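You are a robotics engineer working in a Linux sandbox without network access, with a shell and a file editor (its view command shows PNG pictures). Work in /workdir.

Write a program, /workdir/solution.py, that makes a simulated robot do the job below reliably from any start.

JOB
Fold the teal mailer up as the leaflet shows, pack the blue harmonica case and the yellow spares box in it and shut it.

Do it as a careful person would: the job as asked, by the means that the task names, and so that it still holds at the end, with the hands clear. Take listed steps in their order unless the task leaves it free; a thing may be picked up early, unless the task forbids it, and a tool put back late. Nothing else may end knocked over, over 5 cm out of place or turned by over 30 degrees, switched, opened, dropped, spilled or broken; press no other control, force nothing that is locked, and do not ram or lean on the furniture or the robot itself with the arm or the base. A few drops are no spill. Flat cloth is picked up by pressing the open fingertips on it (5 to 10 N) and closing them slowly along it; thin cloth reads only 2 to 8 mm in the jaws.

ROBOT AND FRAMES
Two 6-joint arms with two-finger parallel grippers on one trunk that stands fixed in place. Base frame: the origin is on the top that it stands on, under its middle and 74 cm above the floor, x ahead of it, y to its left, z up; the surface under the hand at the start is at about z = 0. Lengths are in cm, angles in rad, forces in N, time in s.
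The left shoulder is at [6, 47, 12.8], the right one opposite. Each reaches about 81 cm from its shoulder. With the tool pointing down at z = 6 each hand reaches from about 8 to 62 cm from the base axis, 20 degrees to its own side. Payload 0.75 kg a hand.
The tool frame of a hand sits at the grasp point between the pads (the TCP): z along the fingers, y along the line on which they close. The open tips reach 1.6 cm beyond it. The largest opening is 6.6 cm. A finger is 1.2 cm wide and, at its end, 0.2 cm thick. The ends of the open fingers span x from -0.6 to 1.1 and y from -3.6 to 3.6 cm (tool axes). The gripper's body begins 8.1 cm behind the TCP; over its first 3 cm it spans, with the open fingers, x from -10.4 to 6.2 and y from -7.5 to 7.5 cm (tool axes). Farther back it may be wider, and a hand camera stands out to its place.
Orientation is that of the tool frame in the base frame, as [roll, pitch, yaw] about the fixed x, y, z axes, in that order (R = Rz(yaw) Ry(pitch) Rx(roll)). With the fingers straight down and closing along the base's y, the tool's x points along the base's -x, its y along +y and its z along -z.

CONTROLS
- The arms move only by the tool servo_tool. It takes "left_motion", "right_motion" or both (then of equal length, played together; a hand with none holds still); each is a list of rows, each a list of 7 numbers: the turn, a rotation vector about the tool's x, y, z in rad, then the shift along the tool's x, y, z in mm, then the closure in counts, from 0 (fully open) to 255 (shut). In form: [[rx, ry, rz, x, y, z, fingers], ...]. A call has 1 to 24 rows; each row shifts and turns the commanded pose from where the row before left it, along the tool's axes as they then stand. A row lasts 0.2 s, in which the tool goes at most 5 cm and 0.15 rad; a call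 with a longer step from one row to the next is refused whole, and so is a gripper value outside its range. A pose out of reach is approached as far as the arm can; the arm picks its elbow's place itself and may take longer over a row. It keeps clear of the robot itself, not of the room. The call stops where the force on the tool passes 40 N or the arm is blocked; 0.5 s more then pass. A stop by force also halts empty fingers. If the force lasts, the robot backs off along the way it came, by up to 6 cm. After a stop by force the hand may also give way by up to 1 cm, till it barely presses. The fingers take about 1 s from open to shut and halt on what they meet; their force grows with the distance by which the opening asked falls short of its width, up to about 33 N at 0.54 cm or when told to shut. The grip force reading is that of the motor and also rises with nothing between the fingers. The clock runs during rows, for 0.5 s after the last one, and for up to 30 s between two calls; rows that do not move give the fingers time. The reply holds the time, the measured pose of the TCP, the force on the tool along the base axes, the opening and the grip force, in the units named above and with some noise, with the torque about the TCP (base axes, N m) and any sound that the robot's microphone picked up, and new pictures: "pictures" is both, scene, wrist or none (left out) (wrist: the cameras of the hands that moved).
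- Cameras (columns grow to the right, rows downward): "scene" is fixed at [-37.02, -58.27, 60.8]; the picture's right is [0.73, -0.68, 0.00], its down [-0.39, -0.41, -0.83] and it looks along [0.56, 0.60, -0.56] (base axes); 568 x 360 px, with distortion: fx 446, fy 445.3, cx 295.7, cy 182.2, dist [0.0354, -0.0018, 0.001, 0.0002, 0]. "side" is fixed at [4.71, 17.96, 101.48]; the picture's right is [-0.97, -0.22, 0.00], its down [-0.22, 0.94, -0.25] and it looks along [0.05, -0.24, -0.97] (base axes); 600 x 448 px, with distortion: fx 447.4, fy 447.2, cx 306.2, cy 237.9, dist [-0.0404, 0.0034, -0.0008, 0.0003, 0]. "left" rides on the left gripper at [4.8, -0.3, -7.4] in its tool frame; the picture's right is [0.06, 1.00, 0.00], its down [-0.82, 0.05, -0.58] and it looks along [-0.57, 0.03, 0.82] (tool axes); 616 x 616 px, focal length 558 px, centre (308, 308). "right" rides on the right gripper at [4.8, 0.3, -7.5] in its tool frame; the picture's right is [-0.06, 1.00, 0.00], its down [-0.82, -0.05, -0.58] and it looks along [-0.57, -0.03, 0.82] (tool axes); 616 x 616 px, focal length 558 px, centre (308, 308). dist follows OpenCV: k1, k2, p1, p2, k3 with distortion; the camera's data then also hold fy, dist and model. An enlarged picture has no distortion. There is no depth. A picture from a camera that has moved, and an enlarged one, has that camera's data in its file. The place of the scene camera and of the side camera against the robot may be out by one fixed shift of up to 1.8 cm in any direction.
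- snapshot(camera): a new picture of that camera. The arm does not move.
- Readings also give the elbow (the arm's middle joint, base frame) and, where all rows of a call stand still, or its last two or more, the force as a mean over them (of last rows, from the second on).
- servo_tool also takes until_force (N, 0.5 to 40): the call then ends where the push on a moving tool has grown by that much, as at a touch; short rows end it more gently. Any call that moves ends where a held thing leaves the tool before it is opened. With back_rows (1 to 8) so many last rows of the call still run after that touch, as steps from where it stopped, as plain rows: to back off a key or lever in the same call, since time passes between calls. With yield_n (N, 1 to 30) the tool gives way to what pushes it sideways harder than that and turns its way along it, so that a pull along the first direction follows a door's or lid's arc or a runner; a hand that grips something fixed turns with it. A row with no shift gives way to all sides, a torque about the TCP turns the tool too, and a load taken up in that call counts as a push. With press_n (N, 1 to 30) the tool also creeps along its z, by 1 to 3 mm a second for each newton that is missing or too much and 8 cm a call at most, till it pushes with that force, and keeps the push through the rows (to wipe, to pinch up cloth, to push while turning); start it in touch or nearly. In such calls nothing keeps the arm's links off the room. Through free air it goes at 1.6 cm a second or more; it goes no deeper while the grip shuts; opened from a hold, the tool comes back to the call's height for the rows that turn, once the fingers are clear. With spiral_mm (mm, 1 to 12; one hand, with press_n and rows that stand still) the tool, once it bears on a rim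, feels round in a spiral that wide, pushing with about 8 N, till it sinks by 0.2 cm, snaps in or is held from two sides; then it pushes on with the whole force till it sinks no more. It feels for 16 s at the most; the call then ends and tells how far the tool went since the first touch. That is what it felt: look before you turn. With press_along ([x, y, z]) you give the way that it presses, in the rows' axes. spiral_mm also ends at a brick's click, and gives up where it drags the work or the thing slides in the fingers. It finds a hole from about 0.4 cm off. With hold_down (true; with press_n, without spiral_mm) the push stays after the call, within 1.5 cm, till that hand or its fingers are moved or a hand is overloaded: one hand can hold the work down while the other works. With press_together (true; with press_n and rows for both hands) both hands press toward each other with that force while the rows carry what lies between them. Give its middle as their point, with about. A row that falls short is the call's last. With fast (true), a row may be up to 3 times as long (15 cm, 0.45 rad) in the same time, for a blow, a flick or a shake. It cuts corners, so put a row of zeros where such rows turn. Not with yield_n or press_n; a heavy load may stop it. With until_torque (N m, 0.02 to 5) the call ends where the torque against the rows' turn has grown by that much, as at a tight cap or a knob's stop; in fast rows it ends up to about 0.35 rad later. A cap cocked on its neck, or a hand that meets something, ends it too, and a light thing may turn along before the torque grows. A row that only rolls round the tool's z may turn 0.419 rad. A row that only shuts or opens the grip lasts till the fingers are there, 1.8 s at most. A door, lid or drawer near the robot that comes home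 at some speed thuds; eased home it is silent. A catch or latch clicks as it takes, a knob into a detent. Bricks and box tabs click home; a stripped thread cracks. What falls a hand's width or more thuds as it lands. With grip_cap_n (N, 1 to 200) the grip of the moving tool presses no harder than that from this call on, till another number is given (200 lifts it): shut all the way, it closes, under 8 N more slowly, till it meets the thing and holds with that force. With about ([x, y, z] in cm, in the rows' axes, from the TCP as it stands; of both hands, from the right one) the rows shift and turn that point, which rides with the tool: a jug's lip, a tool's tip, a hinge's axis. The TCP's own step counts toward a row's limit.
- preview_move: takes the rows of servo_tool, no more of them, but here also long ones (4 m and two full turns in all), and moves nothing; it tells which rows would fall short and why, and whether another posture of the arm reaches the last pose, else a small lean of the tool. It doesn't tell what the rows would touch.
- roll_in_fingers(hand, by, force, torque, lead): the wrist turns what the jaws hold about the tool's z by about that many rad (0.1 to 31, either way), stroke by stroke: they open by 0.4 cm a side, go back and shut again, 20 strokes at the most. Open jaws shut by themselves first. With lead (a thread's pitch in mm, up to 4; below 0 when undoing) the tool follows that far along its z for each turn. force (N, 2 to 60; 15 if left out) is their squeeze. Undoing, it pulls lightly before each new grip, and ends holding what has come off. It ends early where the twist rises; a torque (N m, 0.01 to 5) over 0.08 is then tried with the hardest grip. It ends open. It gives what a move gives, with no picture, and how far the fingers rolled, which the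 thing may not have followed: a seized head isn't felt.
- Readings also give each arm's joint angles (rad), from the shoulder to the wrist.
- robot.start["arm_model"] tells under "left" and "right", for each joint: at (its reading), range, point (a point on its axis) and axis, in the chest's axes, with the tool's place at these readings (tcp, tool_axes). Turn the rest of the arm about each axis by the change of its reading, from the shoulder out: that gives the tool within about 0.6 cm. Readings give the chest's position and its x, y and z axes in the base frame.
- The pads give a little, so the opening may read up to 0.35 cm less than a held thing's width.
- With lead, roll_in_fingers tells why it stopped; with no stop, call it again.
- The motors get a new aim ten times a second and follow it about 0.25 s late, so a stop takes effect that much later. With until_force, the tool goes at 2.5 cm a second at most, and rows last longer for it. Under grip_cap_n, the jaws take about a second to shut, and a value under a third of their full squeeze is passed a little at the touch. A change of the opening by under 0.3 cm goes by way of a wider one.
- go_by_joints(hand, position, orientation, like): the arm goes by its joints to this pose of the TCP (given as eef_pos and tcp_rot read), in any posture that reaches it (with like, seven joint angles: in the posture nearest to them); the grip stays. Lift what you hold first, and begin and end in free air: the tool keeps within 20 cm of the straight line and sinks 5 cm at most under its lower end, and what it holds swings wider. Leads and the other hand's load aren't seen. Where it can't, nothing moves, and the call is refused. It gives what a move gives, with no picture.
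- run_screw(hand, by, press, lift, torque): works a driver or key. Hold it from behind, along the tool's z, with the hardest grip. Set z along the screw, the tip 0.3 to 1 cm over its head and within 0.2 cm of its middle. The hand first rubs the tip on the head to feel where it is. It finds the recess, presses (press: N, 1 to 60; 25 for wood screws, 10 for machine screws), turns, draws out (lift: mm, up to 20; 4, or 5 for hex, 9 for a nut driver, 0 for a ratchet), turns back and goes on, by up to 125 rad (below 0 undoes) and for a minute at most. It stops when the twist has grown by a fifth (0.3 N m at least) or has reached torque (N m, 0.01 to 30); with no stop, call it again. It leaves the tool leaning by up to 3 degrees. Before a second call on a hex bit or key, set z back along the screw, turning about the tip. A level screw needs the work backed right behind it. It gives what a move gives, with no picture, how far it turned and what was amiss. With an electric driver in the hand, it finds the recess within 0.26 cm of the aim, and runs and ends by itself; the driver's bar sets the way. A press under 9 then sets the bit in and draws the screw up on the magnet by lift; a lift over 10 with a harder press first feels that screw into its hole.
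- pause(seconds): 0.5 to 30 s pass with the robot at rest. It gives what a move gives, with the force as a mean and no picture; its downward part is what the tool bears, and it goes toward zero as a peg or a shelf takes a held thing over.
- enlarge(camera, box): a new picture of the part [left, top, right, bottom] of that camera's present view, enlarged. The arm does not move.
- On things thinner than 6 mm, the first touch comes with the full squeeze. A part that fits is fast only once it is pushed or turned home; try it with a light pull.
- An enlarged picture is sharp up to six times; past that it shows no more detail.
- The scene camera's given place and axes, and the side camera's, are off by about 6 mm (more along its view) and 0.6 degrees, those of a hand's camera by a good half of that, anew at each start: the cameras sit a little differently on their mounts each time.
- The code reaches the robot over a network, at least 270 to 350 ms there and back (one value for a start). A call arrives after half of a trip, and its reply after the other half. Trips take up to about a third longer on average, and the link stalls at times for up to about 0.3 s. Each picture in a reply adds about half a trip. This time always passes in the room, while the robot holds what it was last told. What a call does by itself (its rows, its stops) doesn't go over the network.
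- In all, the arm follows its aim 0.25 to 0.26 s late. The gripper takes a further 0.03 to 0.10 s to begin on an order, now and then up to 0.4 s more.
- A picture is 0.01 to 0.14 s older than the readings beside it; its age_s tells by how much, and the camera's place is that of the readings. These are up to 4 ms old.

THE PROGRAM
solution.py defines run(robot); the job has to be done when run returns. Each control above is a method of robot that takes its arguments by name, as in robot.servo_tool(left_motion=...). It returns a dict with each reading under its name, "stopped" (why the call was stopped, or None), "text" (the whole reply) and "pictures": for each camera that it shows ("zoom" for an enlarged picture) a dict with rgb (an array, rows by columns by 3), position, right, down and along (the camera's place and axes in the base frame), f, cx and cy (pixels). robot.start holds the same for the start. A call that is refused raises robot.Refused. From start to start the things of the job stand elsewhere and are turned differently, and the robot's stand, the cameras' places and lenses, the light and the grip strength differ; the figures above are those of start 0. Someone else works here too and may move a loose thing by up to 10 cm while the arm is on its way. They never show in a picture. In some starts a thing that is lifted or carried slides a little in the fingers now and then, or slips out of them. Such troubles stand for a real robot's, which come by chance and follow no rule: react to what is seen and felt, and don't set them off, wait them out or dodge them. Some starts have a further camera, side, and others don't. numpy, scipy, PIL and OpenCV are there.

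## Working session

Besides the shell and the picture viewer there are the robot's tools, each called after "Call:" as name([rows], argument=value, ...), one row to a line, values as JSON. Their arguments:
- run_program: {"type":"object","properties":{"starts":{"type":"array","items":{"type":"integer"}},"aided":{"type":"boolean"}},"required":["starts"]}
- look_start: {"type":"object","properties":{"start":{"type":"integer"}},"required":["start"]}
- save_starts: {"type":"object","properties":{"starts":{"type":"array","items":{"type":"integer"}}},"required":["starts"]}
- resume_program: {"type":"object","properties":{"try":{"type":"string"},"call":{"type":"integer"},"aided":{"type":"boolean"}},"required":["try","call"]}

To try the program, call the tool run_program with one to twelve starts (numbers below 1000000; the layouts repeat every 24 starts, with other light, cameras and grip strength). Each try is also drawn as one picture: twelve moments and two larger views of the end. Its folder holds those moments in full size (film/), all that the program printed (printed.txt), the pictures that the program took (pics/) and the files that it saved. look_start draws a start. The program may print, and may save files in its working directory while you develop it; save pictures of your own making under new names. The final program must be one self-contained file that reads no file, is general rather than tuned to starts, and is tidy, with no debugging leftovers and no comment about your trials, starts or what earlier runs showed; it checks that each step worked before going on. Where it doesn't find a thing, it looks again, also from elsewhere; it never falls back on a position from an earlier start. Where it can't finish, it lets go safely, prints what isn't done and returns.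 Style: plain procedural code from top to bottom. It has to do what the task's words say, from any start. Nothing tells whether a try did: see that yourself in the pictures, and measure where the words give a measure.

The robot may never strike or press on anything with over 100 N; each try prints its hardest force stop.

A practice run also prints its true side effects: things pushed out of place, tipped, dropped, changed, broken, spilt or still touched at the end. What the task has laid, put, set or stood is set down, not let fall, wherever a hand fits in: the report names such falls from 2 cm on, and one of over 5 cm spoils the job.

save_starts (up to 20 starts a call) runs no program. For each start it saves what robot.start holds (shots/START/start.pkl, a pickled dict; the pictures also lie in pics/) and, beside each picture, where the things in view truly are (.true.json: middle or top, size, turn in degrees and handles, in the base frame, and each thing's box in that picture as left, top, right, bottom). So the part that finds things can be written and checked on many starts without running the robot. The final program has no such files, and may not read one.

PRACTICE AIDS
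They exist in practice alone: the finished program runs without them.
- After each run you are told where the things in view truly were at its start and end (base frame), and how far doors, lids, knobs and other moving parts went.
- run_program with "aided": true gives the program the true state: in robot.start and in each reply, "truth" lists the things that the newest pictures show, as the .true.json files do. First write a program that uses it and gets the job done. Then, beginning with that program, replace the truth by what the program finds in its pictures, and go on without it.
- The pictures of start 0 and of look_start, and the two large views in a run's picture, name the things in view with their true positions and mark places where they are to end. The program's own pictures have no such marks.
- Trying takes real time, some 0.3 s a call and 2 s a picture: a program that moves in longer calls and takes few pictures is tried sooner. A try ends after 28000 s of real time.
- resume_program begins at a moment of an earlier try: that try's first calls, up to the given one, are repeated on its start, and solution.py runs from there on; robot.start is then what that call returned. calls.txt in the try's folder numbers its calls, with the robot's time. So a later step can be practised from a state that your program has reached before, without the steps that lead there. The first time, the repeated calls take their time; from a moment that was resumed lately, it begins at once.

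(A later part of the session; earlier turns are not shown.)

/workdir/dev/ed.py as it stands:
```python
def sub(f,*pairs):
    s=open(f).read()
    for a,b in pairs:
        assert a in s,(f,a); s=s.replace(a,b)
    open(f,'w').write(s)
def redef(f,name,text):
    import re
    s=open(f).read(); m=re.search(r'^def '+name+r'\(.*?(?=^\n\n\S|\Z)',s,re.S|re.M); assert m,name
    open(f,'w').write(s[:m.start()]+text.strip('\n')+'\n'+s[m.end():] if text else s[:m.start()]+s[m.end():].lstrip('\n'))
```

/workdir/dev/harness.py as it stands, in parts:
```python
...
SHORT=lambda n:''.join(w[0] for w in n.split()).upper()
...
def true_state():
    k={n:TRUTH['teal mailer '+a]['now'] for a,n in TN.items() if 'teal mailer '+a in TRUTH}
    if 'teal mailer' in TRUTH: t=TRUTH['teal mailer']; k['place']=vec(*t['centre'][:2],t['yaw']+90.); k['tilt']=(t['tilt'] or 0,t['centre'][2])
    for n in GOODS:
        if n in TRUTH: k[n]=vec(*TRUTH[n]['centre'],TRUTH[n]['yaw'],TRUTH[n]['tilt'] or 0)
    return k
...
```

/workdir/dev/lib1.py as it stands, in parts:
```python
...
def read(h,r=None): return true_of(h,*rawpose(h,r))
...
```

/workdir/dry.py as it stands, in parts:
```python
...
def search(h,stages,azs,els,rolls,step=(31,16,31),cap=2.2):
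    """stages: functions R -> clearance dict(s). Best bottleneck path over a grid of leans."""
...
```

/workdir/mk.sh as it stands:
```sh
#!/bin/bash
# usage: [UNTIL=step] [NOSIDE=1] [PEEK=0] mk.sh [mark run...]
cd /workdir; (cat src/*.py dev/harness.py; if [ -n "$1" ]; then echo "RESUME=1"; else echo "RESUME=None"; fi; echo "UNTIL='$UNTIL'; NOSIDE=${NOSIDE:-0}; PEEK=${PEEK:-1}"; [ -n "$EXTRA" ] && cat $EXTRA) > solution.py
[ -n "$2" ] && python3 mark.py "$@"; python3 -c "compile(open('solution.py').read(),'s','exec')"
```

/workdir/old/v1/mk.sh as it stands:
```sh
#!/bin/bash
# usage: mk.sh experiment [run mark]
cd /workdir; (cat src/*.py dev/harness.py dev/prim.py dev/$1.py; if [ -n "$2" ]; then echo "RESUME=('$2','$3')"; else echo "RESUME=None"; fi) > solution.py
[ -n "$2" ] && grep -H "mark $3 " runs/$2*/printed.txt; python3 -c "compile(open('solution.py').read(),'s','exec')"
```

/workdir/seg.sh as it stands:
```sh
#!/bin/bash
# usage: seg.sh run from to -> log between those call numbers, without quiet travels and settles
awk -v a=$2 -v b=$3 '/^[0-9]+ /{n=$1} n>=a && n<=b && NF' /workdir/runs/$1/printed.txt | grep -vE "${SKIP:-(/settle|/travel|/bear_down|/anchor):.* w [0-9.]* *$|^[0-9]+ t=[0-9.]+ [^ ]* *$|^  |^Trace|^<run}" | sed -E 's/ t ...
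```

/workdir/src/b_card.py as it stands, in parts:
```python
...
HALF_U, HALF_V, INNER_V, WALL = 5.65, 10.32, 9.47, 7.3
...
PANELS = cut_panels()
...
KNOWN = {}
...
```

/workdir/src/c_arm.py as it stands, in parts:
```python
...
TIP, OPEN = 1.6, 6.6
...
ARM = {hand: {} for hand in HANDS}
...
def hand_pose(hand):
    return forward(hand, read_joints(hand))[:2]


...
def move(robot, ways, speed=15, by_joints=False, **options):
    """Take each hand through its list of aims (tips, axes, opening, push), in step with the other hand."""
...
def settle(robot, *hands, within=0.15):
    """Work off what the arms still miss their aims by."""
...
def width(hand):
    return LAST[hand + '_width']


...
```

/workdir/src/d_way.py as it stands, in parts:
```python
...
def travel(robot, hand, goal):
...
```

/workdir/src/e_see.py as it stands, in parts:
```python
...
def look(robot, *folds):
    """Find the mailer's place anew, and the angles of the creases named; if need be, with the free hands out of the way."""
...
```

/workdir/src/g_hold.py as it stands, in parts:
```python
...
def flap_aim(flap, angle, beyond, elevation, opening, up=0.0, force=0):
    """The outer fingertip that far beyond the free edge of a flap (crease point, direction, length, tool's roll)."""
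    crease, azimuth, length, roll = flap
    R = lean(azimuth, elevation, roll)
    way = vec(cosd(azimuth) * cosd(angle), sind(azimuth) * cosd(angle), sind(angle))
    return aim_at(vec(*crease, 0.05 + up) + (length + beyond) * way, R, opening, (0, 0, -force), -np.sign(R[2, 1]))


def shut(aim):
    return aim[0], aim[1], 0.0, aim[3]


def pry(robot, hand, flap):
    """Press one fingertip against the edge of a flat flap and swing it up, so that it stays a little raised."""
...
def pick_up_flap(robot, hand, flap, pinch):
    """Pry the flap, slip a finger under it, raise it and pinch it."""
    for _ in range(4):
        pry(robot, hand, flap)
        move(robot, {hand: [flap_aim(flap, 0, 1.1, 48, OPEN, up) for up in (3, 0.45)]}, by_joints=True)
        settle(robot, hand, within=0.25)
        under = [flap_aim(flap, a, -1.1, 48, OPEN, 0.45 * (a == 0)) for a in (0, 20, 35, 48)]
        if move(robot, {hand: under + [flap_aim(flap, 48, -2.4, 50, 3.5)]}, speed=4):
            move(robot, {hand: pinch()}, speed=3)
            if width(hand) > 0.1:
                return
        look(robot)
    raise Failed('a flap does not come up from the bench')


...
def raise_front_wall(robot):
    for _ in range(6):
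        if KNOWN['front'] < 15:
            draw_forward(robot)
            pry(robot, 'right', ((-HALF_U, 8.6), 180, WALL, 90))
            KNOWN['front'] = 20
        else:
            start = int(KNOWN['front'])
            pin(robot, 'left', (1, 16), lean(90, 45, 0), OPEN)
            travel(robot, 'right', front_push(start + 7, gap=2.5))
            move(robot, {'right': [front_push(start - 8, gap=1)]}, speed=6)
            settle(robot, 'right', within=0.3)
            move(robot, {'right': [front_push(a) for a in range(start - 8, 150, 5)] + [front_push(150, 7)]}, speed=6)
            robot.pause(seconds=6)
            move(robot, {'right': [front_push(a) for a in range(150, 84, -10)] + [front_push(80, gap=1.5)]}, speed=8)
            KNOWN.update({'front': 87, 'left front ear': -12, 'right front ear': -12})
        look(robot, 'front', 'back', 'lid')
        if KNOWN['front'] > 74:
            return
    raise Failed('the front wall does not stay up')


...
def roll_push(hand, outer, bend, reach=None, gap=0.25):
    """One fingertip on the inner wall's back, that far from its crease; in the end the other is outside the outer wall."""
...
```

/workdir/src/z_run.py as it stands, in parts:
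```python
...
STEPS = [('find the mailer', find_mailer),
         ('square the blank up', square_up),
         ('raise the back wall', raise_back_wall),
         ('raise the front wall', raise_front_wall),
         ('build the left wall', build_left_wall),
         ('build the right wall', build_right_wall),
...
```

```bash
cd /workdir; cat dev/harness.py; cat src/z_run.py; awk '/^[0-9]+ /{n=$1} n>=95 && n<=103 && NF' runs/061_start123/printed.txt | cut -c1-170; awk '/^[0-9]+ /{n=$1} n>=173 && n<=184 && NF' runs/061_start124/printed.txt | cut -c1-200
```

```text
# ---- development harness
import pickle, copy, sys, traceback, time
np.set_printoptions(precision=2, suppress=True, linewidth=200)
TRUTH={}; LOG=[]; DEV={}
TN={'back wall':'back','front wall':'front','lid':'lid','tuck flap':'tuck'}
for s_ in HANDS:
    for a_,b_ in (('back ear',)*2,('front ear',)*2,('lid wing','wing'),('outer wall','outer'),('wall top','top'),('inner wall','inner')): TN[f'{s_} {a_}']=f'{s_} {b_}'
SHORT=lambda n:''.join(w[0] for w in n.split()).upper()
f1=lambda v,d=1:' '.join(f'{x:.{d}f}' for x in v)
def true_state():
    k={n:TRUTH['teal mailer '+a]['now'] for a,n in TN.items() if 'teal mailer '+a in TRUTH}
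    if 'teal mailer' in TRUTH: t=TRUTH['teal mailer']; k['place']=vec(*t['centre'][:2],t['yaw']+90.); k['tilt']=(t['tilt'] or 0,t['centre'][2])
    for n in GOODS:
        if n in TRUTH: k[n]=vec(*TRUTH[n]['centre'],TRUTH[n]['yaw'],TRUTH[n]['tilt'] or 0)
    return k
def where():
    st=[fr for fr in traceback.extract_stack() if fr.name not in ('play','move','<listcomp>','<dictcomp>','<lambda>','call','where','run','main','<module>','look','wrapped') and fr.filename==where.__code__.co_filename]
    return '/'.join(fr.name for fr in st[-2:])+f':{st[-1].lineno}' if st else ''
def slim(v):
    v={k:x for k,x in v.items() if k not in ('teal','bare','votes','cuts')}
    v['rgb']=cv2.imencode('.jpg',v['rgb'],[cv2.IMWRITE_JPEG_QUALITY,95,cv2.IMWRITE_JPEG_SAMPLING_FACTOR,cv2.IMWRITE_JPEG_SAMPLING_FACTOR_444])[1]; return v
class Logged:
    def __init__(s,robot,n=0): s.r=robot; s.start=robot.start; s.Refused=robot.Refused; s.n=n
    def __getattr__(s,name):
        f=getattr(s.r,name)
        def call(**kw):
            DEV['tag']=tag=where(); s.n+=1
            peek=PEEK and name=='servo_tool' and 'find_mailer' not in tag and 'park' not in tag and 'settle' not in tag and 'bear' not in tag and not DEV.get('dry')
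            try: r=f(**kw,**({'pictures':'scene'} if peek else {}))
            except s.Refused as e: print(s.n,tag,'REFUSED',e); raise
            if name=='preview_move': print(s.n,'preview',r['text'][:20]); return r
            if r.get('pictures') and not peek:
                TRUTH.update({t['name']:t for t in r.get('truth',[])}); return r
            TRUTH.clear(); news=''
            if peek:
                TRUTH.update({t['name']:t for t in r.pop('truth',[])}); r['pictures']={}; old=DEV.setdefault('true',{})
                for k,v in true_state().items():
                    lim={'place':(.3,.3,1.5),'tilt':(1.5,.25)}.get(k,(.3,.3,.3,4,4) if k in GOODS else 3.5)
                    if k in old and np.any(np.abs(np.subtract(v,old[k]))>lim): news+=f" {SHORT(k) if k in PANELS else k[:5]}:{f1(np.atleast_1d(v),0 if k in PANELS else 1)}"; old[k]=v
                    old.setdefault(k,v)
            LAST.update(r)
            LOG.append(dict(n=s.n,tag=tag,r=r,known=dict(KNOWN),arm=copy.deepcopy(ARM),kw=kw))
            line=f"{s.n} t={r.get('clock')} {tag}"; B,c=box_frame(KNOWN.get('place',(0,0,0)))
            for h in HANDS:
                if h+'_motion' in kw or kw.get('hand')==h:
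                    p,R=hand_pose(h); e=B.T@(p-ARM[h]['aim'][0]); p=B.T@(p+0.3*R[:,0]-c)
                    line+=f" | {h[0]} {f1(p,1)} e {f1(e*10,0)} F {f1(r[h+'_ft_force'],0)} w {r[h+'_width']:.2f}"
            line+=(' >>'+news if news else '')+' '+' '.join(l for l in r['text'].split('\n') if not l.startswith(('left_','right_','chest','clock','stops so far','left joints','right joints')))
            if not DEV.get('quiet'): print(line.replace(' (the readings are from after the stop); the commanded pose is now the measured one','').replace('the force on the tool passed its limit at','force'))
            return r
        return call
def watch(name,report):
    f=globals()[name]
    def wrapped(*a):
        before=dict(KNOWN); out=f(*a); T=true_state(); tag=where()
        LOG.append(dict(fit=name,tag=tag,before=before,after=dict(KNOWN),truth=T,out=out,aims={h:ARM[h]['aim'] for h in HANDS},args=[[slim(v) for v in x] if isinstance(x,list) and isinstance(x[0],dict) else x for x in a]))
        print(f'SEE{len(LOG)-1}',tag,report(a,out,T,before)); return out
    globals()[name]=wrapped
def card_report(a,out,T,before):
    s=('' if out else 'BAD ')+f"[{f1(KNOWN['place'])}] d {f1(KNOWN['place']-before['place'])}"+(f" err {f1(KNOWN['place']-T['place'])}" if 'place' in T else '')+f" fit {f1(DEV['fit'],0)}"
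    if 'tilt' in T and (T['tilt'][0] or T['tilt'][1]>0.25): s+=f" TILT{T['tilt']}"
    for n in PANELS:
        if len(a)>1 and n in a[1] or n in T and abs(T[n]-KNOWN[n])>6 and not n.endswith(('top','inner')): s+=f" {SHORT(n)}={KNOWN[n]:.0f}/{T.get(n,np.nan):.0f}"
    if len(a)==1: s+=''.join(f"\n  CAL {h} {KNOWN[h+' arm']*np.repeat((57.3,1),(6,3))} {KNOWN[h+' camera']*np.repeat((1,57.3),3)}" for h in HANDS)
    return s
def goods_report(a,out,T,before):
    t=T.get(a[0]); s=f"{a[0][:6]} [{f1(out[0])}] area {out[1]:.0f}"
    if t is not None:
        s+=f" err {f1(out[0][:2]-t[:2])} {(out[0][2]-t[3]+90)%180-90:.0f} z {t[2]} tilt {t[4]}"
        if 'place' in T: B,o=box_frame(T['place']); s+=f" inbox {f1((t[:3]-o)@B)}"
    return s
def _fit_edges(*a,f=fit_edges): DEV['fit']=f(*a); return DEV['fit']
fit_edges=_fit_edges
watch('fit_card',card_report); watch('calibrate',card_report); watch('fit_goods',goods_report)
def run(robot):
    robot=Logged(robot); first=0
    if RESUME:
        marks=pickle.load(open('/workdir/dev/marks.pkl','rb'))
        e=min(marks,key=lambda e:np.abs(np.subtract(e['joints'],[robot.start[h+'_joint angles'] for h in HANDS])).sum()+abs(e['clock']-robot.start['clock'])/500); print('resumed',e['run'],e['mark'])
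        for k,v in e['state'].items(): globals()[k].update(v)
        LAST.update(robot.start); robot.n=e['n']; LOG.append(e); first=[f.__name__ for _,f in STEPS].index(e['mark'])+1
    else:
        wake(robot)
        if NOSIDE: CAMERAS.pop('side',None)
    try:
        for _,f in STEPS[first:]:
            f(robot)
            LOG.append(dict(mark=f.__name__,n=robot.n,state=copy.deepcopy({k:globals()[k] for k in ('ARM','KNOWN','CAMERAS')})))
            print(f'=== mark {f.__name__} at call {robot.n}')
            if f.__name__==UNTIL: break
    except Exception as e: print('FAILED',e); traceback.print_exc(file=sys.stdout); DEV.get('dry') or let_go(robot)
    finally:
        if not DEV.get('dry'): pickle.dump(LOG,open('log.pkl','wb')); print('\n'*3000)


# ---------------------------------------------------------------- the job

STEPS = [('find the mailer', find_mailer),
         ('square the blank up', square_up),
         ('raise the back wall', raise_back_wall),
         ('raise the front wall', raise_front_wall),
         ('build the left wall', build_left_wall),
         ('build the right wall', build_right_wall),
         ('pack the goods', pack_goods),
         ("crease the lid's flaps", crease_lid_flaps),
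         ('lead the wings in', lead_wings_in),
         ('shut the lid', shut_lid),
         ('take the hands away', park_hands)]


def let_go(robot):
    for hand in HANDS:
        opened = shifted(hand, opening=min(OPEN, width(hand) + 2))
        move(robot, {hand: [opened] * 4 + [drawn_back(opened, 6)]}, speed=6, grip_cap_n=200)
    park_hands(robot)


def run(robot):
    wake(robot)
    for done, (_, step) in enumerate(STEPS):
        try:
            step(robot)
        except (Failed, robot.Refused) as trouble:
            print(f'Stopped: {trouble}. Not done:', ', '.join(what for what, _ in STEPS[done:]))
            let_go(robot)
            return
    print('The mailer is folded, packed and shut.')
95 t=201.9 draw_forward/pin:828 | l 0.0 13.3 0.7 e 0 -2 -1 F 2 1 12 w 6.60 
96 t=203.3 pin/bear_down:346 | l 0.0 13.3 0.7 e 0 -2 -1 F -1 0 23 w 6.60 
97 t=204.7 pry/travel:476 | r 3.6 -19.4 2.2 e 0 -1 -0 F 0 1 -10 w 0.00 
98 t=211.8 pry/travel:478 | r -10.4 8.2 3.4 e -1 -4 -3 F -1 -12 1 w 6.60 
99 t=212.9 raise_front_wall/pry:854 | r -10.3 8.7 1.6 e 0 1 -1 F 0 2 6 w 6.60 
100 t=214.7 raise_front_wall/pry:856 | r -9.7 8.9 0.4 e -2 3 -2 F -6 -12 2 w 6.60 
101 t=216.7 raise_front_wall/pry:857 | r -10.4 8.8 0.1 e -3 2 -4 F -4 3 4 w 4.99 
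102 t=219.5 raise_front_wall/pry:861 | r -7.7 8.8 6.1 e 1 2 0 F 0 4 -8 w 1.69 
103 t=221.3 raise_front_wall/pry:862 | r -7.4 8.7 6.8 e 1 1 -0 F 0 1 -8 w 6.60 
SEE81 raise_front_wall:984 [26.1 -18.7 2.1] d 0.1 -0.2 0.3 err 0.5 -0.1 0.1 fit 123 152 F=0/0 B=84/83 L=-1/0
176 t=384.2 nudge_back_wall/travel:478 | l 13.9 16.5 14.1 e 18 59 45 F -19 15 -5 w 0.00 
177 t=386.4 nudge_back_wall/travel:478 | l 11.8 10.7 9.3 e -3 2 -3 F -16 18 -0 w 0.00 
178 t=389.4 build_left_wall/nudge_back_wall:1055 | l 6.0 10.5 10.4 e 3 0 -13 F 17 -18 -2 w 0.00 >> B:88 LW:4 LO:18 
179 t=391.3 build_left_wall/nudge_back_wall:1056 | l 9.8 10.4 10.1 e -2 -1 -7 F -16 17 -2 w 0.00 >> LO:24 
SEE144 build_left_wall/nudge_back_wall:1058 [23.0 -17.0 0.6] d -0.1 -0.1 0.7 err -0.1 -0.1 -0.4 fit 144 180 TILT(1, 0.3) B=88/87 L=-2/1 LO=25/24
183 t=398.1 roll_over/travel:478 | l -1.5 25.0 2.8 e -2 -0 -4 F -4 11 3 w 0.00 
184 t=403.3 roll_side/roll_over:1103 | l -1.2 9.4 5.1 e 1 -1 2 F -4 16 3 w 6.60 >> B:80 LBE:89 LFE:89 LO:89 LT:66 LI:46 place:23.3 -17.2 0.0 
```

```bash
cd /workdir; for r in runs/061_* runs/060_*; do echo -n "$(basename $r): "; grep -E "pry:8(56|5[0-9]) " $r/printed.txt | awk '{print}' | python3 -c "
import sys,re
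L=[l for l in sys.stdin if '|' in l]
n=sorted({int(re.search(r'pry:(\d+)',l)[1]) for l in L})
out=[]
for l in L:
    if int(re.search(r'pry:(\d+)',l)[1])==n[1]:
        m=re.search(r'\| (.) (\S+) (\S+) (\S+) e (\S+) (\S+) (\S+) F (\S+) (\S+) (\S+)',l); u,v=float(m[2]),float(m[3])
        out.append(('E' if u>5 else 'F' if u<-8 else 'L' if v>0 else 'R')+f'({m[7]},{m[10]})')
print(' '.join(out))"; done; sed -n '/^def command_for/,/^def in_reach/p' src/c_arm.py
```

```text
061_start110: E(-1,2) F(-1,8) L(-1,6) R(-1,2)
061_start114: E(-1,5) F(-1,3) L(-1,7) R(-1,14)
061_start115: E(-0,6) F(-1,9) L(-0,8) R(0,13)
061_start120: E(-0,7) F(-1,11) L(0,4) R(-1,14)
061_start121: E(-1,7) F(-0,13) L(-1,6) R(-1,9)
061_start122: E(-1,8) F(-0,10) L(-1,6) R(-0,8)
061_start123: E(-1,10) F(-2,2) F(-3,3) F(-3,2) F(-4,3) F(-3,3) F(-2,2)
061_start124: E(-2,7) F(0,18) L(-2,10)
061_start125: E(-1,2) F(-0,11) L(-1,6) R(-0,6)
061_start127: E(-2,1) F(-1,14) L(-2,3) R(-1,12)
061_start128: E(-1,6) F(-2,3) L(-1,9) R(-1,12)
061_start132: E(-1,6) F(-1,7) L(-1,1)
060_start103: E(-2,5) F(-0,10) L(-2,4) R(-0,12)
060_start104: E(-1,7) F(-1,10) L(-1,8) R(-0,5)
060_start106: E(-1,8) F(1,11) L(-1,1) R(-1,14)
060_start107: E(-2,6) F(-1,9) L(-1,3) R(-1,15)
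060_start110: E(-1,4) F(-1,14) L(-1,7) R(1,15) R(-1,2)
060_start112: E(-1,1) F(-1,10) L(-1,7) R(-1,3)
060_start113: E(-1,3) F(-0,10) L(-1,7) R(-1,14)
060_start119: E(-2,5) F(-1,13) L(-2,1) R(-1,14)
060_start78: E(-1,7) F(-1,14) L(-1,1) R(-1,3)
060_start81: E(-1,2) F(-0,10) L(-1,4) R(-1,4)
060_start97: E(-0,10) F(0,14) L(-0,8) R(-1,13)
060_start98: E(-0,10) F(-0,4) F(-1,11) L(-0,10) R(-1,18)
def command_for(hand, aim):
    """The pose to ask for: the aim, led by as much as friction, sag and the wanted push will hold the arm back."""
    arm = ARM[hand]
    tip, R, _, push = aim
    q = inverse(hand, tip, R, arm['q'])
    step = q - arm['q']
    lag = np.clip(arm['lag'] + step / 0.002, -1, 1)
    travel = np.where(np.abs(lag) < 1, 0, arm['travel'] * (lag == arm['lag']) + np.abs(step))
    trim = arm['trim'] * np.exp(-np.abs(step).max() / 0.3) * np.clip(1 - np.abs(lag - arm['lag']), 0, 1)
    _, _, points, axes = forward(hand, q)
    strain = np.sum(axes * np.cross(tip - points, push), axis=1) / STIFFNESS
    arm.update(q=q, aim=aim, lag=lag, travel=travel, trim=trim)
    return forward(hand, q + SLACK * lag + trim + arm['sag'] + strain, AS_READ)[:2]


def anchor(robot, hand):
    """Rows are steps from the robot's own commanded pose, which a stop leaves unknown: give it a known one."""
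    arm, q = ARM[hand], read_joints(hand)
    tip, R = forward(hand, q + arm['sag'], AS_READ)[:2]
    try:
        LAST.update(robot.go_by_joints(hand=hand, position=(tip - TIP * R[:, 2]).tolist(), like=np.insert(q, 2, 0).tolist(),
                                       orientation=Rotation.from_matrix(R).as_euler('xyz').tolist()))
        arm.update(sent=(tip, R), adrift=bool(LAST['stopped']))
    except robot.Refused:
        pass


def step_between(pose0, pose1):
    (tip0, R0), (tip1, R1) = pose0, pose1
    return turn_between(R0, R1), R0.T @ (tip1 - TIP * R1[:, 2] - tip0 + TIP * R0[:, 2])


def in_reach(robot, hand, aims):
```

```bash
cd /workdir; cat mark.py; ls runs/061_start124/pics | sed -n '1,400p' | grep -E "^(17[0-9]|18[0-9]|19[0-2])" | tr '\n' ' '; cat pic.py
```

```text
"""mark.py mark run... : registers those moments for resuming, prints their call numbers"""
import pickle,sys,os
f='/workdir/dev/marks.pkl'; M=pickle.load(open(f,'rb')) if os.path.exists(f) else []
for run0 in sys.argv[2:]:
    run=run0.split('@')[0]
    L=pickle.load(open(f'/workdir/runs/{run}/log.pkl','rb'))
    if '@' in run0:
        k=[i for i,e in enumerate(L) if 'r' in e and e['n']==int(run0.split('@')[1])][0]; e=L[k]; k+=1
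        L.insert(k,dict(mark=sys.argv[1],n=e['n'],state=dict(ARM=e['arm'],KNOWN=e['known'],CAMERAS=[m for m in L if 'mark' in m][0]['state']['CAMERAS'])))
    else: k=[i for i,e in enumerate(L) if e.get('mark')==sys.argv[1]][-1]
    r=[e['r'] for e in L[:k] if 'r' in e][-1]
    M=[m for m in M if (m['run'],m['mark'])!=(run,sys.argv[1])][-19:]+[dict(L[k],run=run,clock=r['clock'],joints=[r[h+'_joint angles'] for h in ('left','right')])]
    print(run,L[k]['n'])
pickle.dump(M,open(f,'wb'))
170_scene.json 170_scene.png 171_scene.json 171_scene.png 174_scene.json 174_scene.png 175_scene.json 175_scene.png 176_scene.json 176_scene.png 177_scene.json 177_scene.png 178_scene.json 178_scene.png 179_scene.json 179_scene.png 180_scene.json 180_scene.png 181_scene.json 181_scene.png 182_scene.json 182_scene.png 183_zoom.json 183_zoom.png 184_right.json 184_right.png 185_left.json 185_left.png 186_scene.json 186_scene.png 187_scene.json 187_scene.png 188_scene.json 188_scene.png 189_scene.json 189_scene.png 190_zoom.json 190_zoom.png 191_right.json 191_right.png 192_left.json 192_left.png import sys,os,re,glob
sys.path.insert(0,'/workdir'); from mont import mont
# usage: pic.py cols width run:call[,call] ...
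fs=[]
for a in sys.argv[3:]:
    run,ns=a.split(':'); d=f'/workdir/runs/{run}'; pics=sorted(f for f in glob.glob(d+'/pics/*.png') if not os.path.basename(f).startswith('000'))
    calls=[l for l in open(d+'/calls.txt') if re.match(r'\s*\d+',l)]
    k=0; idx={}
    import pickle
    tags={e['n']:e for e in pickle.load(open(d+'/log.pkl','rb')) if 'r' in e}
    for l in calls:
        n=int(re.match(r'\s*(\d+)',l)[1])
        if n<min(tags): continue
        t=tags.get(n,{}).get('tag','')
        if 'snapshot' in l or 'enlarge' in l or 'servo_tool' in l and not any(w in t for w in ('find_mailer','park','settle','bear')): idx[n]=k; k+=1
    fs+=[pics[idx[int(n)]+len(pics)-k] for n in ns.split(',')]
mont(fs,'/workdir/v/a.png',int(sys.argv[1]),int(sys.argv[2]))
```

```bash
cd /workdir; cat > /tmp/s.py <<'E'
exec(open('dev/ed.py').read())
redef('src/g_hold.py','pry','''def pry(robot, hand, flap, start=0.7):
    """Feel for the bench beside a flat flap, press one fingertip against its edge and swing it up; it stays a little raised."""
    travel(robot, hand, flap_aim(flap, 0, start, 80, OPEN, 3))
    move(robot, {hand: [flap_aim(flap, 0, start, 80, OPEN, 1)]})
    settle(robot, hand, within=0.25)
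    move(robot, {hand: [flap_aim(flap, 0, start, 80, OPEN, 0, force) for force in (0, 10)]}, speed=3)
    low = np.clip(hand_pose(hand)[0][2] - ARM[hand]['aim'][0][2] + 0.15, -0.8, 0)
    at = lambda angle, beyond, opening, up=0.0, force=0: flap_aim(flap, angle, beyond, 80, opening, low + up, force)
    move(robot, {hand: [at(0, start, OPEN, 0.4), at(0, start, OPEN, 0, 3), at(0, -0.1, OPEN, 0, 2)]}, speed=3)
    move(robot, {hand: [shut(at(0, -0.3, 5, 0, 2))] * 2}, speed=1, grip_cap_n=6)
    if width(hand) < 3.8:
        move(robot, {hand: [at(0, 1, OPEN, 0.5)] * 3}, speed=3, grip_cap_n=200)
        return
    move(robot, {hand: [shut(at(a, a / 150 - 0.35, 5)) for a in (3, 12, 24, 36, 48, 50, 50, 50)]})
    move(robot, {hand: [at(50, 0.7, OPEN)] * 2}, speed=5, grip_cap_n=200)
''')
sub('src/g_hold.py',("""    for _ in range(4):
        pry(robot, hand, flap)
""","""    for start in (0.7, 0.7, 1.2, 1.2):
        pry(robot, hand, flap, start)
"""),("""    for _ in range(6):
        if KNOWN['front'] < 15:""","""    for attempt in range(6):
        if KNOWN['front'] < 15:"""),("180, WALL, 90))","180, WALL, 90), 0.7 if attempt < 2 else 1.2)"),("flap, start=0.7)","flap, start)"))
E
python3 - < /tmp/s.py
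cat > /tmp/extra.py <<'E'
def fine(robot):
    if KNOWN['left outer']<10: raise SystemExit
    hand='left'
    look(robot,'back','lid','left outer')
    travel(robot, hand, roll_push(hand, 13, 0, 7))
    way = [roll_push(hand, 22, 10, 3)] + [roll_push(hand, a, 30, 1.2) for a in range(40, 91, 10)]
    way += [roll_push(hand, 90, a, reach) for a, reach in ((50, 1.3), (70, 1.5), (90, 1.8), (110, 2.2), (115, 3.4))]
    for k,a in enumerate(way):
        move(robot,{hand:[a]},speed=5); T=true_state(); print('TRUE',' '.join(f'{SHORT(n)}={T[n]:.0f}' for n in T if n in PANELS and 'right' not in n))
        if k in (3,5,7,9,11): robot.snapshot(camera='left'); robot.snapshot(camera='right')
    raise SystemExit
STEPS[4]=('x',fine)
E
NOSIDE=1 EXTRA=/tmp/extra.py ./mk.sh raise_front_wall 061_start124@179 061_start132@178;  NOSIDE=1 EXTRA=/tmp/extra.py ./mk.sh raise_back_wall 061_start123
```

```text
061_start124 179
061_start132 178
061_start123 81
```

Call:
resume_program(try="061_start124", call=179, aided=true)

```text
start 124: the program ran to its end; ended at 421 s after 26 calls; force stops 0; side effects: harp mailer front is still touched; harp mailer left inner is still touched; picture: runs/062_start124/film.png
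truly, at the start (base frame, cm): teal mailer middle [11.0, -18.4, 0.2], turned -93.0 degrees; blue harmonica case middle [12.3, 27.1, 1.8], turned -75.0 degrees; teal mailer inside top [11.4, -18.4, 0.3], turned -93.0 degrees; yellow spares box middle [5.3, 25.2, 1.3], turned -75.0 degrees; teal mailer tuck flap middle [38.1, -19.9, 0.2], turned to -0.0 degrees (shut 90.0, open 0.0); mailer leaflet middle [56.5, -9.5, 13.3], turned -71.0 degrees; teal mailer lid middle [29.4, -19.4, 0.2], turned to -0.0 degrees (shut 90.0, open 0.0); teal mailer left lid wing middle [30.0, -7.5, 0.2], turned to 0.0 degrees (shut 90.0, open 0.0); red patch lead middle [41.2, 24.2, 0.3]; teal mailer right lid wing middle [28.6, -31.3, 0.2], turned to 0.0 degrees (shut 90.0, open 0.0); teal mailer back wall middle [20.3, -18.9, 0.2], turned to -0.0 degrees (shut 90.0, open 0.0); teal mailer left back ear middle [20.8, -6.4, 0.2], turned to 0.0 degrees (shut 90.0, open 0.0); red plug middle [50.9, 21.8, 0.6], turned -90.0 degrees; teal mailer left inner wall middle [12.2, 3.5, 0.2], turned to 0.0 degrees (shut 90.0, open 0.0); red plug middle [50.9, 26.4, 0.6], turned -90.0 degrees; teal mailer left wall top middle [12.0, -0.4, 0.2], turned to 0.0 degrees (shut 90.0, open 0.0)
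truly, at the end (base frame, cm): teal mailer middle [23.3, -17.3, 0.2], turned -91.0 degrees; blue harmonica case middle [12.3, 27.1, 1.8], turned -75.0 degrees; teal mailer inside top [23.7, -17.3, 0.3], turned -91.0 degrees; yellow spares box middle [5.3, 25.2, 1.3], turned -75.0 degrees; teal mailer left wall top middle [23.4, -7.2, 7.6], turned to 69.5 degrees (shut 90.0, open 0.0); teal mailer left front ear middle [20.2, -7.3, 3.7], turned to 89.5 degrees (shut 90.0, open 0.0); teal mailer left outer wall middle [23.4, -6.9, 3.8], turned to 89.5 degrees (shut 90.0, open 0.0); teal mailer left inner wall middle [23.4, -11.0, 6.6], turned to 38.0 degrees (shut 90.0, open 0.0); teal mailer left back ear middle [27.2, -7.5, 4.1], turned to 92.5 degrees (shut 90.0, open 0.0); teal mailer front wall middle [17.6, -17.2, 3.8], turned to 88.8 degrees (shut 90.0, open 0.0); teal mailer right front ear middle [16.9, -29.7, 3.7], turned to -12.4 degrees (shut 90.0, open 0.0); teal mailer right outer wall middle [23.1, -31.3, 0.2], turned to 0.5 degrees (shut 90.0, open 0.0); teal mailer left lid wing middle [31.2, -5.5, 12.7], turned to 1.4 degrees (shut 90.0, open 0.0); teal mailer back wall middle [29.6, -17.4, 3.8], turned to 79.8 degrees (shut 90.0, open 0.0); teal mailer right wall top middle [23.1, -35.3, 0.2], turned to 0.5 degrees (shut 90.0, open 0.0); teal mailer right back ear middle [30.1, -29.8, 3.5], turned to -16.2 degrees (shut 90.0, open 0.0)
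truly, parts that move: teal mailer tuck flap turns from 90 (shut) to 0 (open) degrees: -0 at the start, -0 to -0 on the way, -0 at the end; teal mailer lid turns from 90 (shut) to 0 (open) degrees: -0 at the start, -0.1 to 0.7 on the way, 0.7 at the end; teal mailer left lid wing turns from 90 (shut) to 0 (open) degrees: 0 at the start, 0 to 4.2 on the way, 1.4 at the end; teal mailer right lid wing turns from 90 (shut) to 0 (open) degrees: 0 at the start, 0 to 0.2 on the way, 0.1 at the end; teal mailer back wall turns from 90 (shut) to 0 (open) degrees: -0 at the start, -0 to 149.8 on the way, 79.8 at the end; teal mailer left back ear turns from 90 (shut) to 0 (open) degrees: 0 at the start, -45.5 to 132.5 on the way, 92.5 at the end; teal mailer left inner wall turns from 90 (shut) to 0 (open) degrees: 0 at the start, 0 to 41.3 on the way, 38 at the end; teal mailer left wall top turns from 90 (shut) to 0 (open) degrees: 0 at the start, 0 to 69.5 on the way, 69.5 at the end
```

Call:
resume_program(try="061_start123", call=81, aided=true)

```text
start 123: the program ran to its end; ended at 256 s after 39 calls; force stops 0; side effects: harp mailer left side is still touched; picture: runs/063_start123/film.png
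truly, at the start (base frame, cm): teal mailer middle [8.8, -18.4, 0.2], turned -90.0 degrees; blue harmonica case middle [6.7, 24.2, 1.8], turned 3.0 degrees; teal mailer inside top [9.2, -18.4, 0.3], turned -90.0 degrees; yellow spares box middle [7.0, 17.0, 1.3], turned 3.0 degrees; teal mailer left lid wing middle [27.1, -6.5, 0.2], turned to 0.0 degrees (shut 90.0, open 0.0); teal mailer left back ear middle [17.9, -5.9, 0.2], turned to 0.0 degrees (shut 90.0, open 0.0); mailer leaflet middle [49.3, -20.3, 13.3], turned -96.0 degrees; red patch lead middle [36.2, 24.2, 0.3]; teal mailer right lid wing middle [27.2, -30.3, 0.2], turned to 0.0 degrees (shut 90.0, open 0.0); red plug middle [45.9, 21.8, 0.6], turned -90.0 degrees; teal mailer tuck flap middle [36.0, -18.3, 0.2], turned to -0.0 degrees (shut 90.0, open 0.0); teal mailer lid middle [27.2, -18.4, 0.2], turned to -0.0 degrees (shut 90.0, open 0.0); teal mailer right back ear middle [18.0, -30.9, 0.2], turned to 0.0 degrees (shut 90.0, open 0.0); red plug middle [45.9, 26.4, 0.6], turned -90.0 degrees; teal mailer back wall middle [18.1, -18.4, 0.2], turned to -0.0 degrees (shut 90.0, open 0.0); teal mailer left inner wall middle [8.7, 3.5, 0.2], turned to 0.0 degrees (shut 90.0, open 0.0)
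truly, at the end (base frame, cm): teal mailer middle [25.6, -18.5, 0.2], turned -88.0 degrees; blue harmonica case middle [6.7, 24.2, 1.8], turned 3.0 degrees; teal mailer inside top [26.0, -18.5, 0.3], turned -88.0 degrees; yellow spares box middle [7.0, 17.0, 1.3], turned 3.0 degrees; teal mailer left wall top middle [24.9, -0.5, 0.1], turned to 1.0 degrees (shut 90.0, open 0.0); teal mailer left outer wall middle [25.0, -4.5, 0.1], turned to -0.1 degrees (shut 90.0, open 0.0); teal mailer left inner wall middle [24.7, 3.4, 0.2], turned to -0.0 degrees (shut 90.0, open 0.0); teal mailer left front ear middle [18.8, -6.3, 3.6], turned to -9.1 degrees (shut 90.0, open 0.0); teal mailer left back ear middle [31.8, -5.8, 3.6], turned to -14.6 degrees (shut 90.0, open 0.0); teal mailer front wall middle [19.7, -18.8, 3.8], turned to 86.0 degrees (shut 90.0, open 0.0); teal mailer left lid wing middle [32.2, -6.3, 12.8], turned to 0.3 degrees (shut 90.0, open 0.0); teal mailer back wall middle [31.7, -18.3, 3.8], turned to 83.5 degrees (shut 90.0, open 0.0); teal mailer lid middle [32.7, -18.2, 12.9], turned to 0.1 degrees (shut 90.0, open 0.0); teal mailer right front ear middle [19.9, -31.3, 3.6], turned to -9.1 degrees (shut 90.0, open 0.0); teal mailer tuck flap middle [33.8, -18.2, 21.6], turned to -1.1 degrees (shut 90.0, open 0.0); teal mailer right outer wall middle [26.2, -32.5, 0.2], turned to -0.0 degrees (shut 90.0, open 0.0)
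truly, parts that move: teal mailer left lid wing turns from 90 (shut) to 0 (open) degrees: 0 at the start, 0 to 0.4 on the way, 0.3 at the end; teal mailer left back ear turns from 90 (shut) to 0 (open) degrees: 0 at the start, -43.1 to 57.9 on the way, -14.6 at the end; teal mailer right lid wing turns from 90 (shut) to 0 (open) degrees: 0 at the start, 0 to 0.4 on the way, 0.4 at the end; teal mailer tuck flap turns from 90 (shut) to 0 (open) degrees: -0 at the start, -1.1 to -0 on the way, -1.1 at the end; teal mailer lid turns from 90 (shut) to 0 (open) degrees: -0 at the start, -3.4 to 0.2 on the way, 0.1 at the end; teal mailer right back ear turns from 90 (shut) to 0 (open) degrees: 0 at the start, -28.5 to 0.2 on the way, -13.1 at the end; teal mailer back wall turns from 90 (shut) to 0 (open) degrees: -0 at the start, -0.1 to 148.5 on the way, 83.5 at the end; teal mailer left inner wall turns from 90 (shut) to 0 (open) degrees: 0 at the start, 0 to 0 on the way, -0 at the end
```

```bash
cd /workdir; grep -v '^$' runs/062_start124/printed.txt | cut -c1-170; ./seg.sh 063_start123 95 125; ls runs/062_start124/pics/*.png
```

```text
resumed 061_start124 raise_front_wall
SEE1 fine:1608 [23.0 -17.0 0.7] d -0.1 -0.1 0.8 err -0.1 -0.1 -0.3 fit 147 182 TILT(1, 0.3) B=87/87 L=-2/1 LO=26/24
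183 t=397.7 fine/travel:478 | l -1.5 25.0 2.8 e -2 -0 -4 F -5 12 2 w 0.00 
184 t=399.7 fine:1613 | l -1.4 20.5 4.6 e -1 1 0 F -5 15 -0 w 0.00 >> LO:31 
TRUE B=85 F=88 LBE=76 LFE=81 LW=1 LO=31 LT=5 LI=20
185 t=401.5 fine:1613 | l -1.3 17.0 6.2 e 0 -0 -2 F -5 15 -0 w 0.00 >> B:82 LFE:85 LO:48 
TRUE B=82 F=88 LBE=79 LFE=85 LW=1 LO=48 LT=5 LI=20
186 t=403.2 fine:1613 | l -1.3 16.6 6.9 e 0 1 -2 F -6 15 -1 w 1.69 >> LBE:80 LO:54 
TRUE B=80 F=88 LBE=80 LFE=86 LW=1 LO=54 LT=5 LI=20
187 t=404.5 fine:1613 | l -1.2 16.0 7.3 e 1 1 -2 F -6 16 -2 w 3.28 >> LO:59 
TRUE B=80 F=88 LBE=81 LFE=86 LW=1 LO=59 LT=6 LI=20
190 t=406.7 fine:1613 | l -1.2 15.4 7.6 e 1 2 -1 F -6 16 -2 w 4.97 >> LBE:84 LO:69 
TRUE B=79 F=88 LBE=84 LFE=87 LW=1 LO=69 LT=6 LI=20
191 t=408.4 fine:1613 | l -1.3 14.4 7.5 e 0 1 -1 F -4 17 -1 w 6.56 >> LFE:88 LO:80 
TRUE B=79 F=88 LBE=87 LFE=88 LW=1 LO=80 LT=6 LI=20
194 t=410.9 fine:1613 | l -1.3 12.8 7.5 e 0 1 -1 F -6 18 -1 w 6.56 >> LBE:90 LO:90 
TRUE B=79 F=88 LBE=90 LFE=90 LW=1 LO=90 LT=6 LI=20
195 t=412.1 fine:1613 | l -1.2 12.4 7.4 e 1 2 -1 F -6 21 -0 w 6.53 >> LT:12 LI:26 
TRUE B=79 F=88 LBE=90 LFE=90 LW=1 LO=90 LT=12 LI=26
198 t=414.4 fine:1613 | l -0.9 11.8 7.1 e 4 3 0 F -5 23 1 w 6.51 >> LT:25 LI:32 place:23.3 -17.3 -1.0 
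TRUE B=79 F=89 LBE=90 LFE=90 LW=1 LO=90 LT=25 LI=32
199 t=415.7 fine:1613 | l -1.0 11.2 6.8 e 3 2 3 F -4 21 4 w 6.53 >> LT:42 
TRUE B=79 F=89 LBE=91 LFE=90 LW=1 LO=90 LT=42 LI=32
202 t=418.0 fine:1613 | l -1.0 10.5 6.2 e 3 -1 6 F -4 14 4 w 6.58 >> LT:54 LI:41 
TRUE B=79 F=89 LBE=92 LFE=90 LW=1 LO=90 LT=54 LI=41
203 t=419.5 fine:1613 | l -1.1 9.3 5.3 e 2 -2 4 F -5 16 3 w 6.60 >> LBE:94 LT:69 
TRUE B=80 F=89 LBE=94 LFE=90 LW=1 LO=90 LT=69 LI=38
95 pin:828 | l -0.0 13.4 0.7 e -0 -1 -1 F -2 5 13 w 6.60 
99 pry:854 | r -10.3 8.7 1.6 e -0 1 -1 F 0 1 7 w 6.60 
100 pry:856 | r -10.4 8.5 0.2 e -1 -1 -5 F 0 2 14 w 6.56 
101 pry:859 | r -9.8 8.6 0.2 e -3 0 -2 F -8 -13 7 w 6.60 
102 pry:860 | r -10.5 8.7 -0.0 e -5 1 -2 F -4 1 19 w 4.73 
103 pry:864 | r -8.3 8.8 5.7 e -6 2 -0 F -5 -1 -8 w 3.42 >> F:54 
104 pry:865 | r -7.4 8.8 6.4 e -0 2 0 F -0 0 -9 w 6.56 >> F:24 
SEE22 raise_front_wall:987 [26.1 -18.7 2.1] d 0.1 -0.2 0.1 err 0.5 -0.2 0.1 fit 108 138 F=24/24 B=83/84 L=1/0
110 pin:828 | l 1.0 15.7 0.7 e 0 -3 -1 F -0 -0 10 w 6.58 
113 raise_front_wall:981 | r -13.4 8.1 0.7 e 1 1 -0 F -2 1 6 w 0.00 
114 raise_front_wall:983 | r -2.1 8.3 4.9 e -15 3 15 F -5 -6 5 w 0.00 >> F:128 
115 raise_front_wall:983 | r -1.0 8.5 4.0 e -3 5 6 F -14 -6 22 w 0.00 >> F:142 LFE:-7 RFE:-6 
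117 raise_front_wall:985 | r -8.4 8.1 5.7 e 0 1 -1 F 2 1 5 w 0.00 >> F:86 
SEE33 raise_front_wall:987 [26.1 -18.6 2.4] d 0.0 0.1 0.3 err 0.5 -0.1 0.4 fit 171 204 F=86/86 B=83/84 L=-1/0
=== mark raise_front_wall at call 120
runs/062_start124/pics/214_scene.png
runs/062_start124/pics/215_zoom.png
runs/062_start124/pics/216_right.png
runs/062_start124/pics/217_left.png
runs/062_start124/pics/218_scene.png
runs/062_start124/pics/219_scene.png
runs/062_start124/pics/220_scene.png
runs/062_start124/pics/221_scene.png
runs/062_start124/pics/222_scene.png
runs/062_start124/pics/223_left.png
runs/062_start124/pics/224_right.png
runs/062_start124/pics/225_scene.png
runs/062_start124/pics/226_scene.png
runs/062_start124/pics/227_left.png
runs/062_start124/pics/228_right.png
runs/062_start124/pics/229_scene.png
runs/062_start124/pics/230_scene.png
runs/062_start124/pics/231_left.png
runs/062_start124/pics/232_right.png
runs/062_start124/pics/233_scene.png
runs/062_start124/pics/234_scene.png
runs/062_start124/pics/235_left.png
runs/062_start124/pics/236_right.png
runs/062_start124/pics/237_scene.png
runs/062_start124/pics/238_scene.png
runs/062_start124/pics/239_left.png
runs/062_start124/pics/240_right.png
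```

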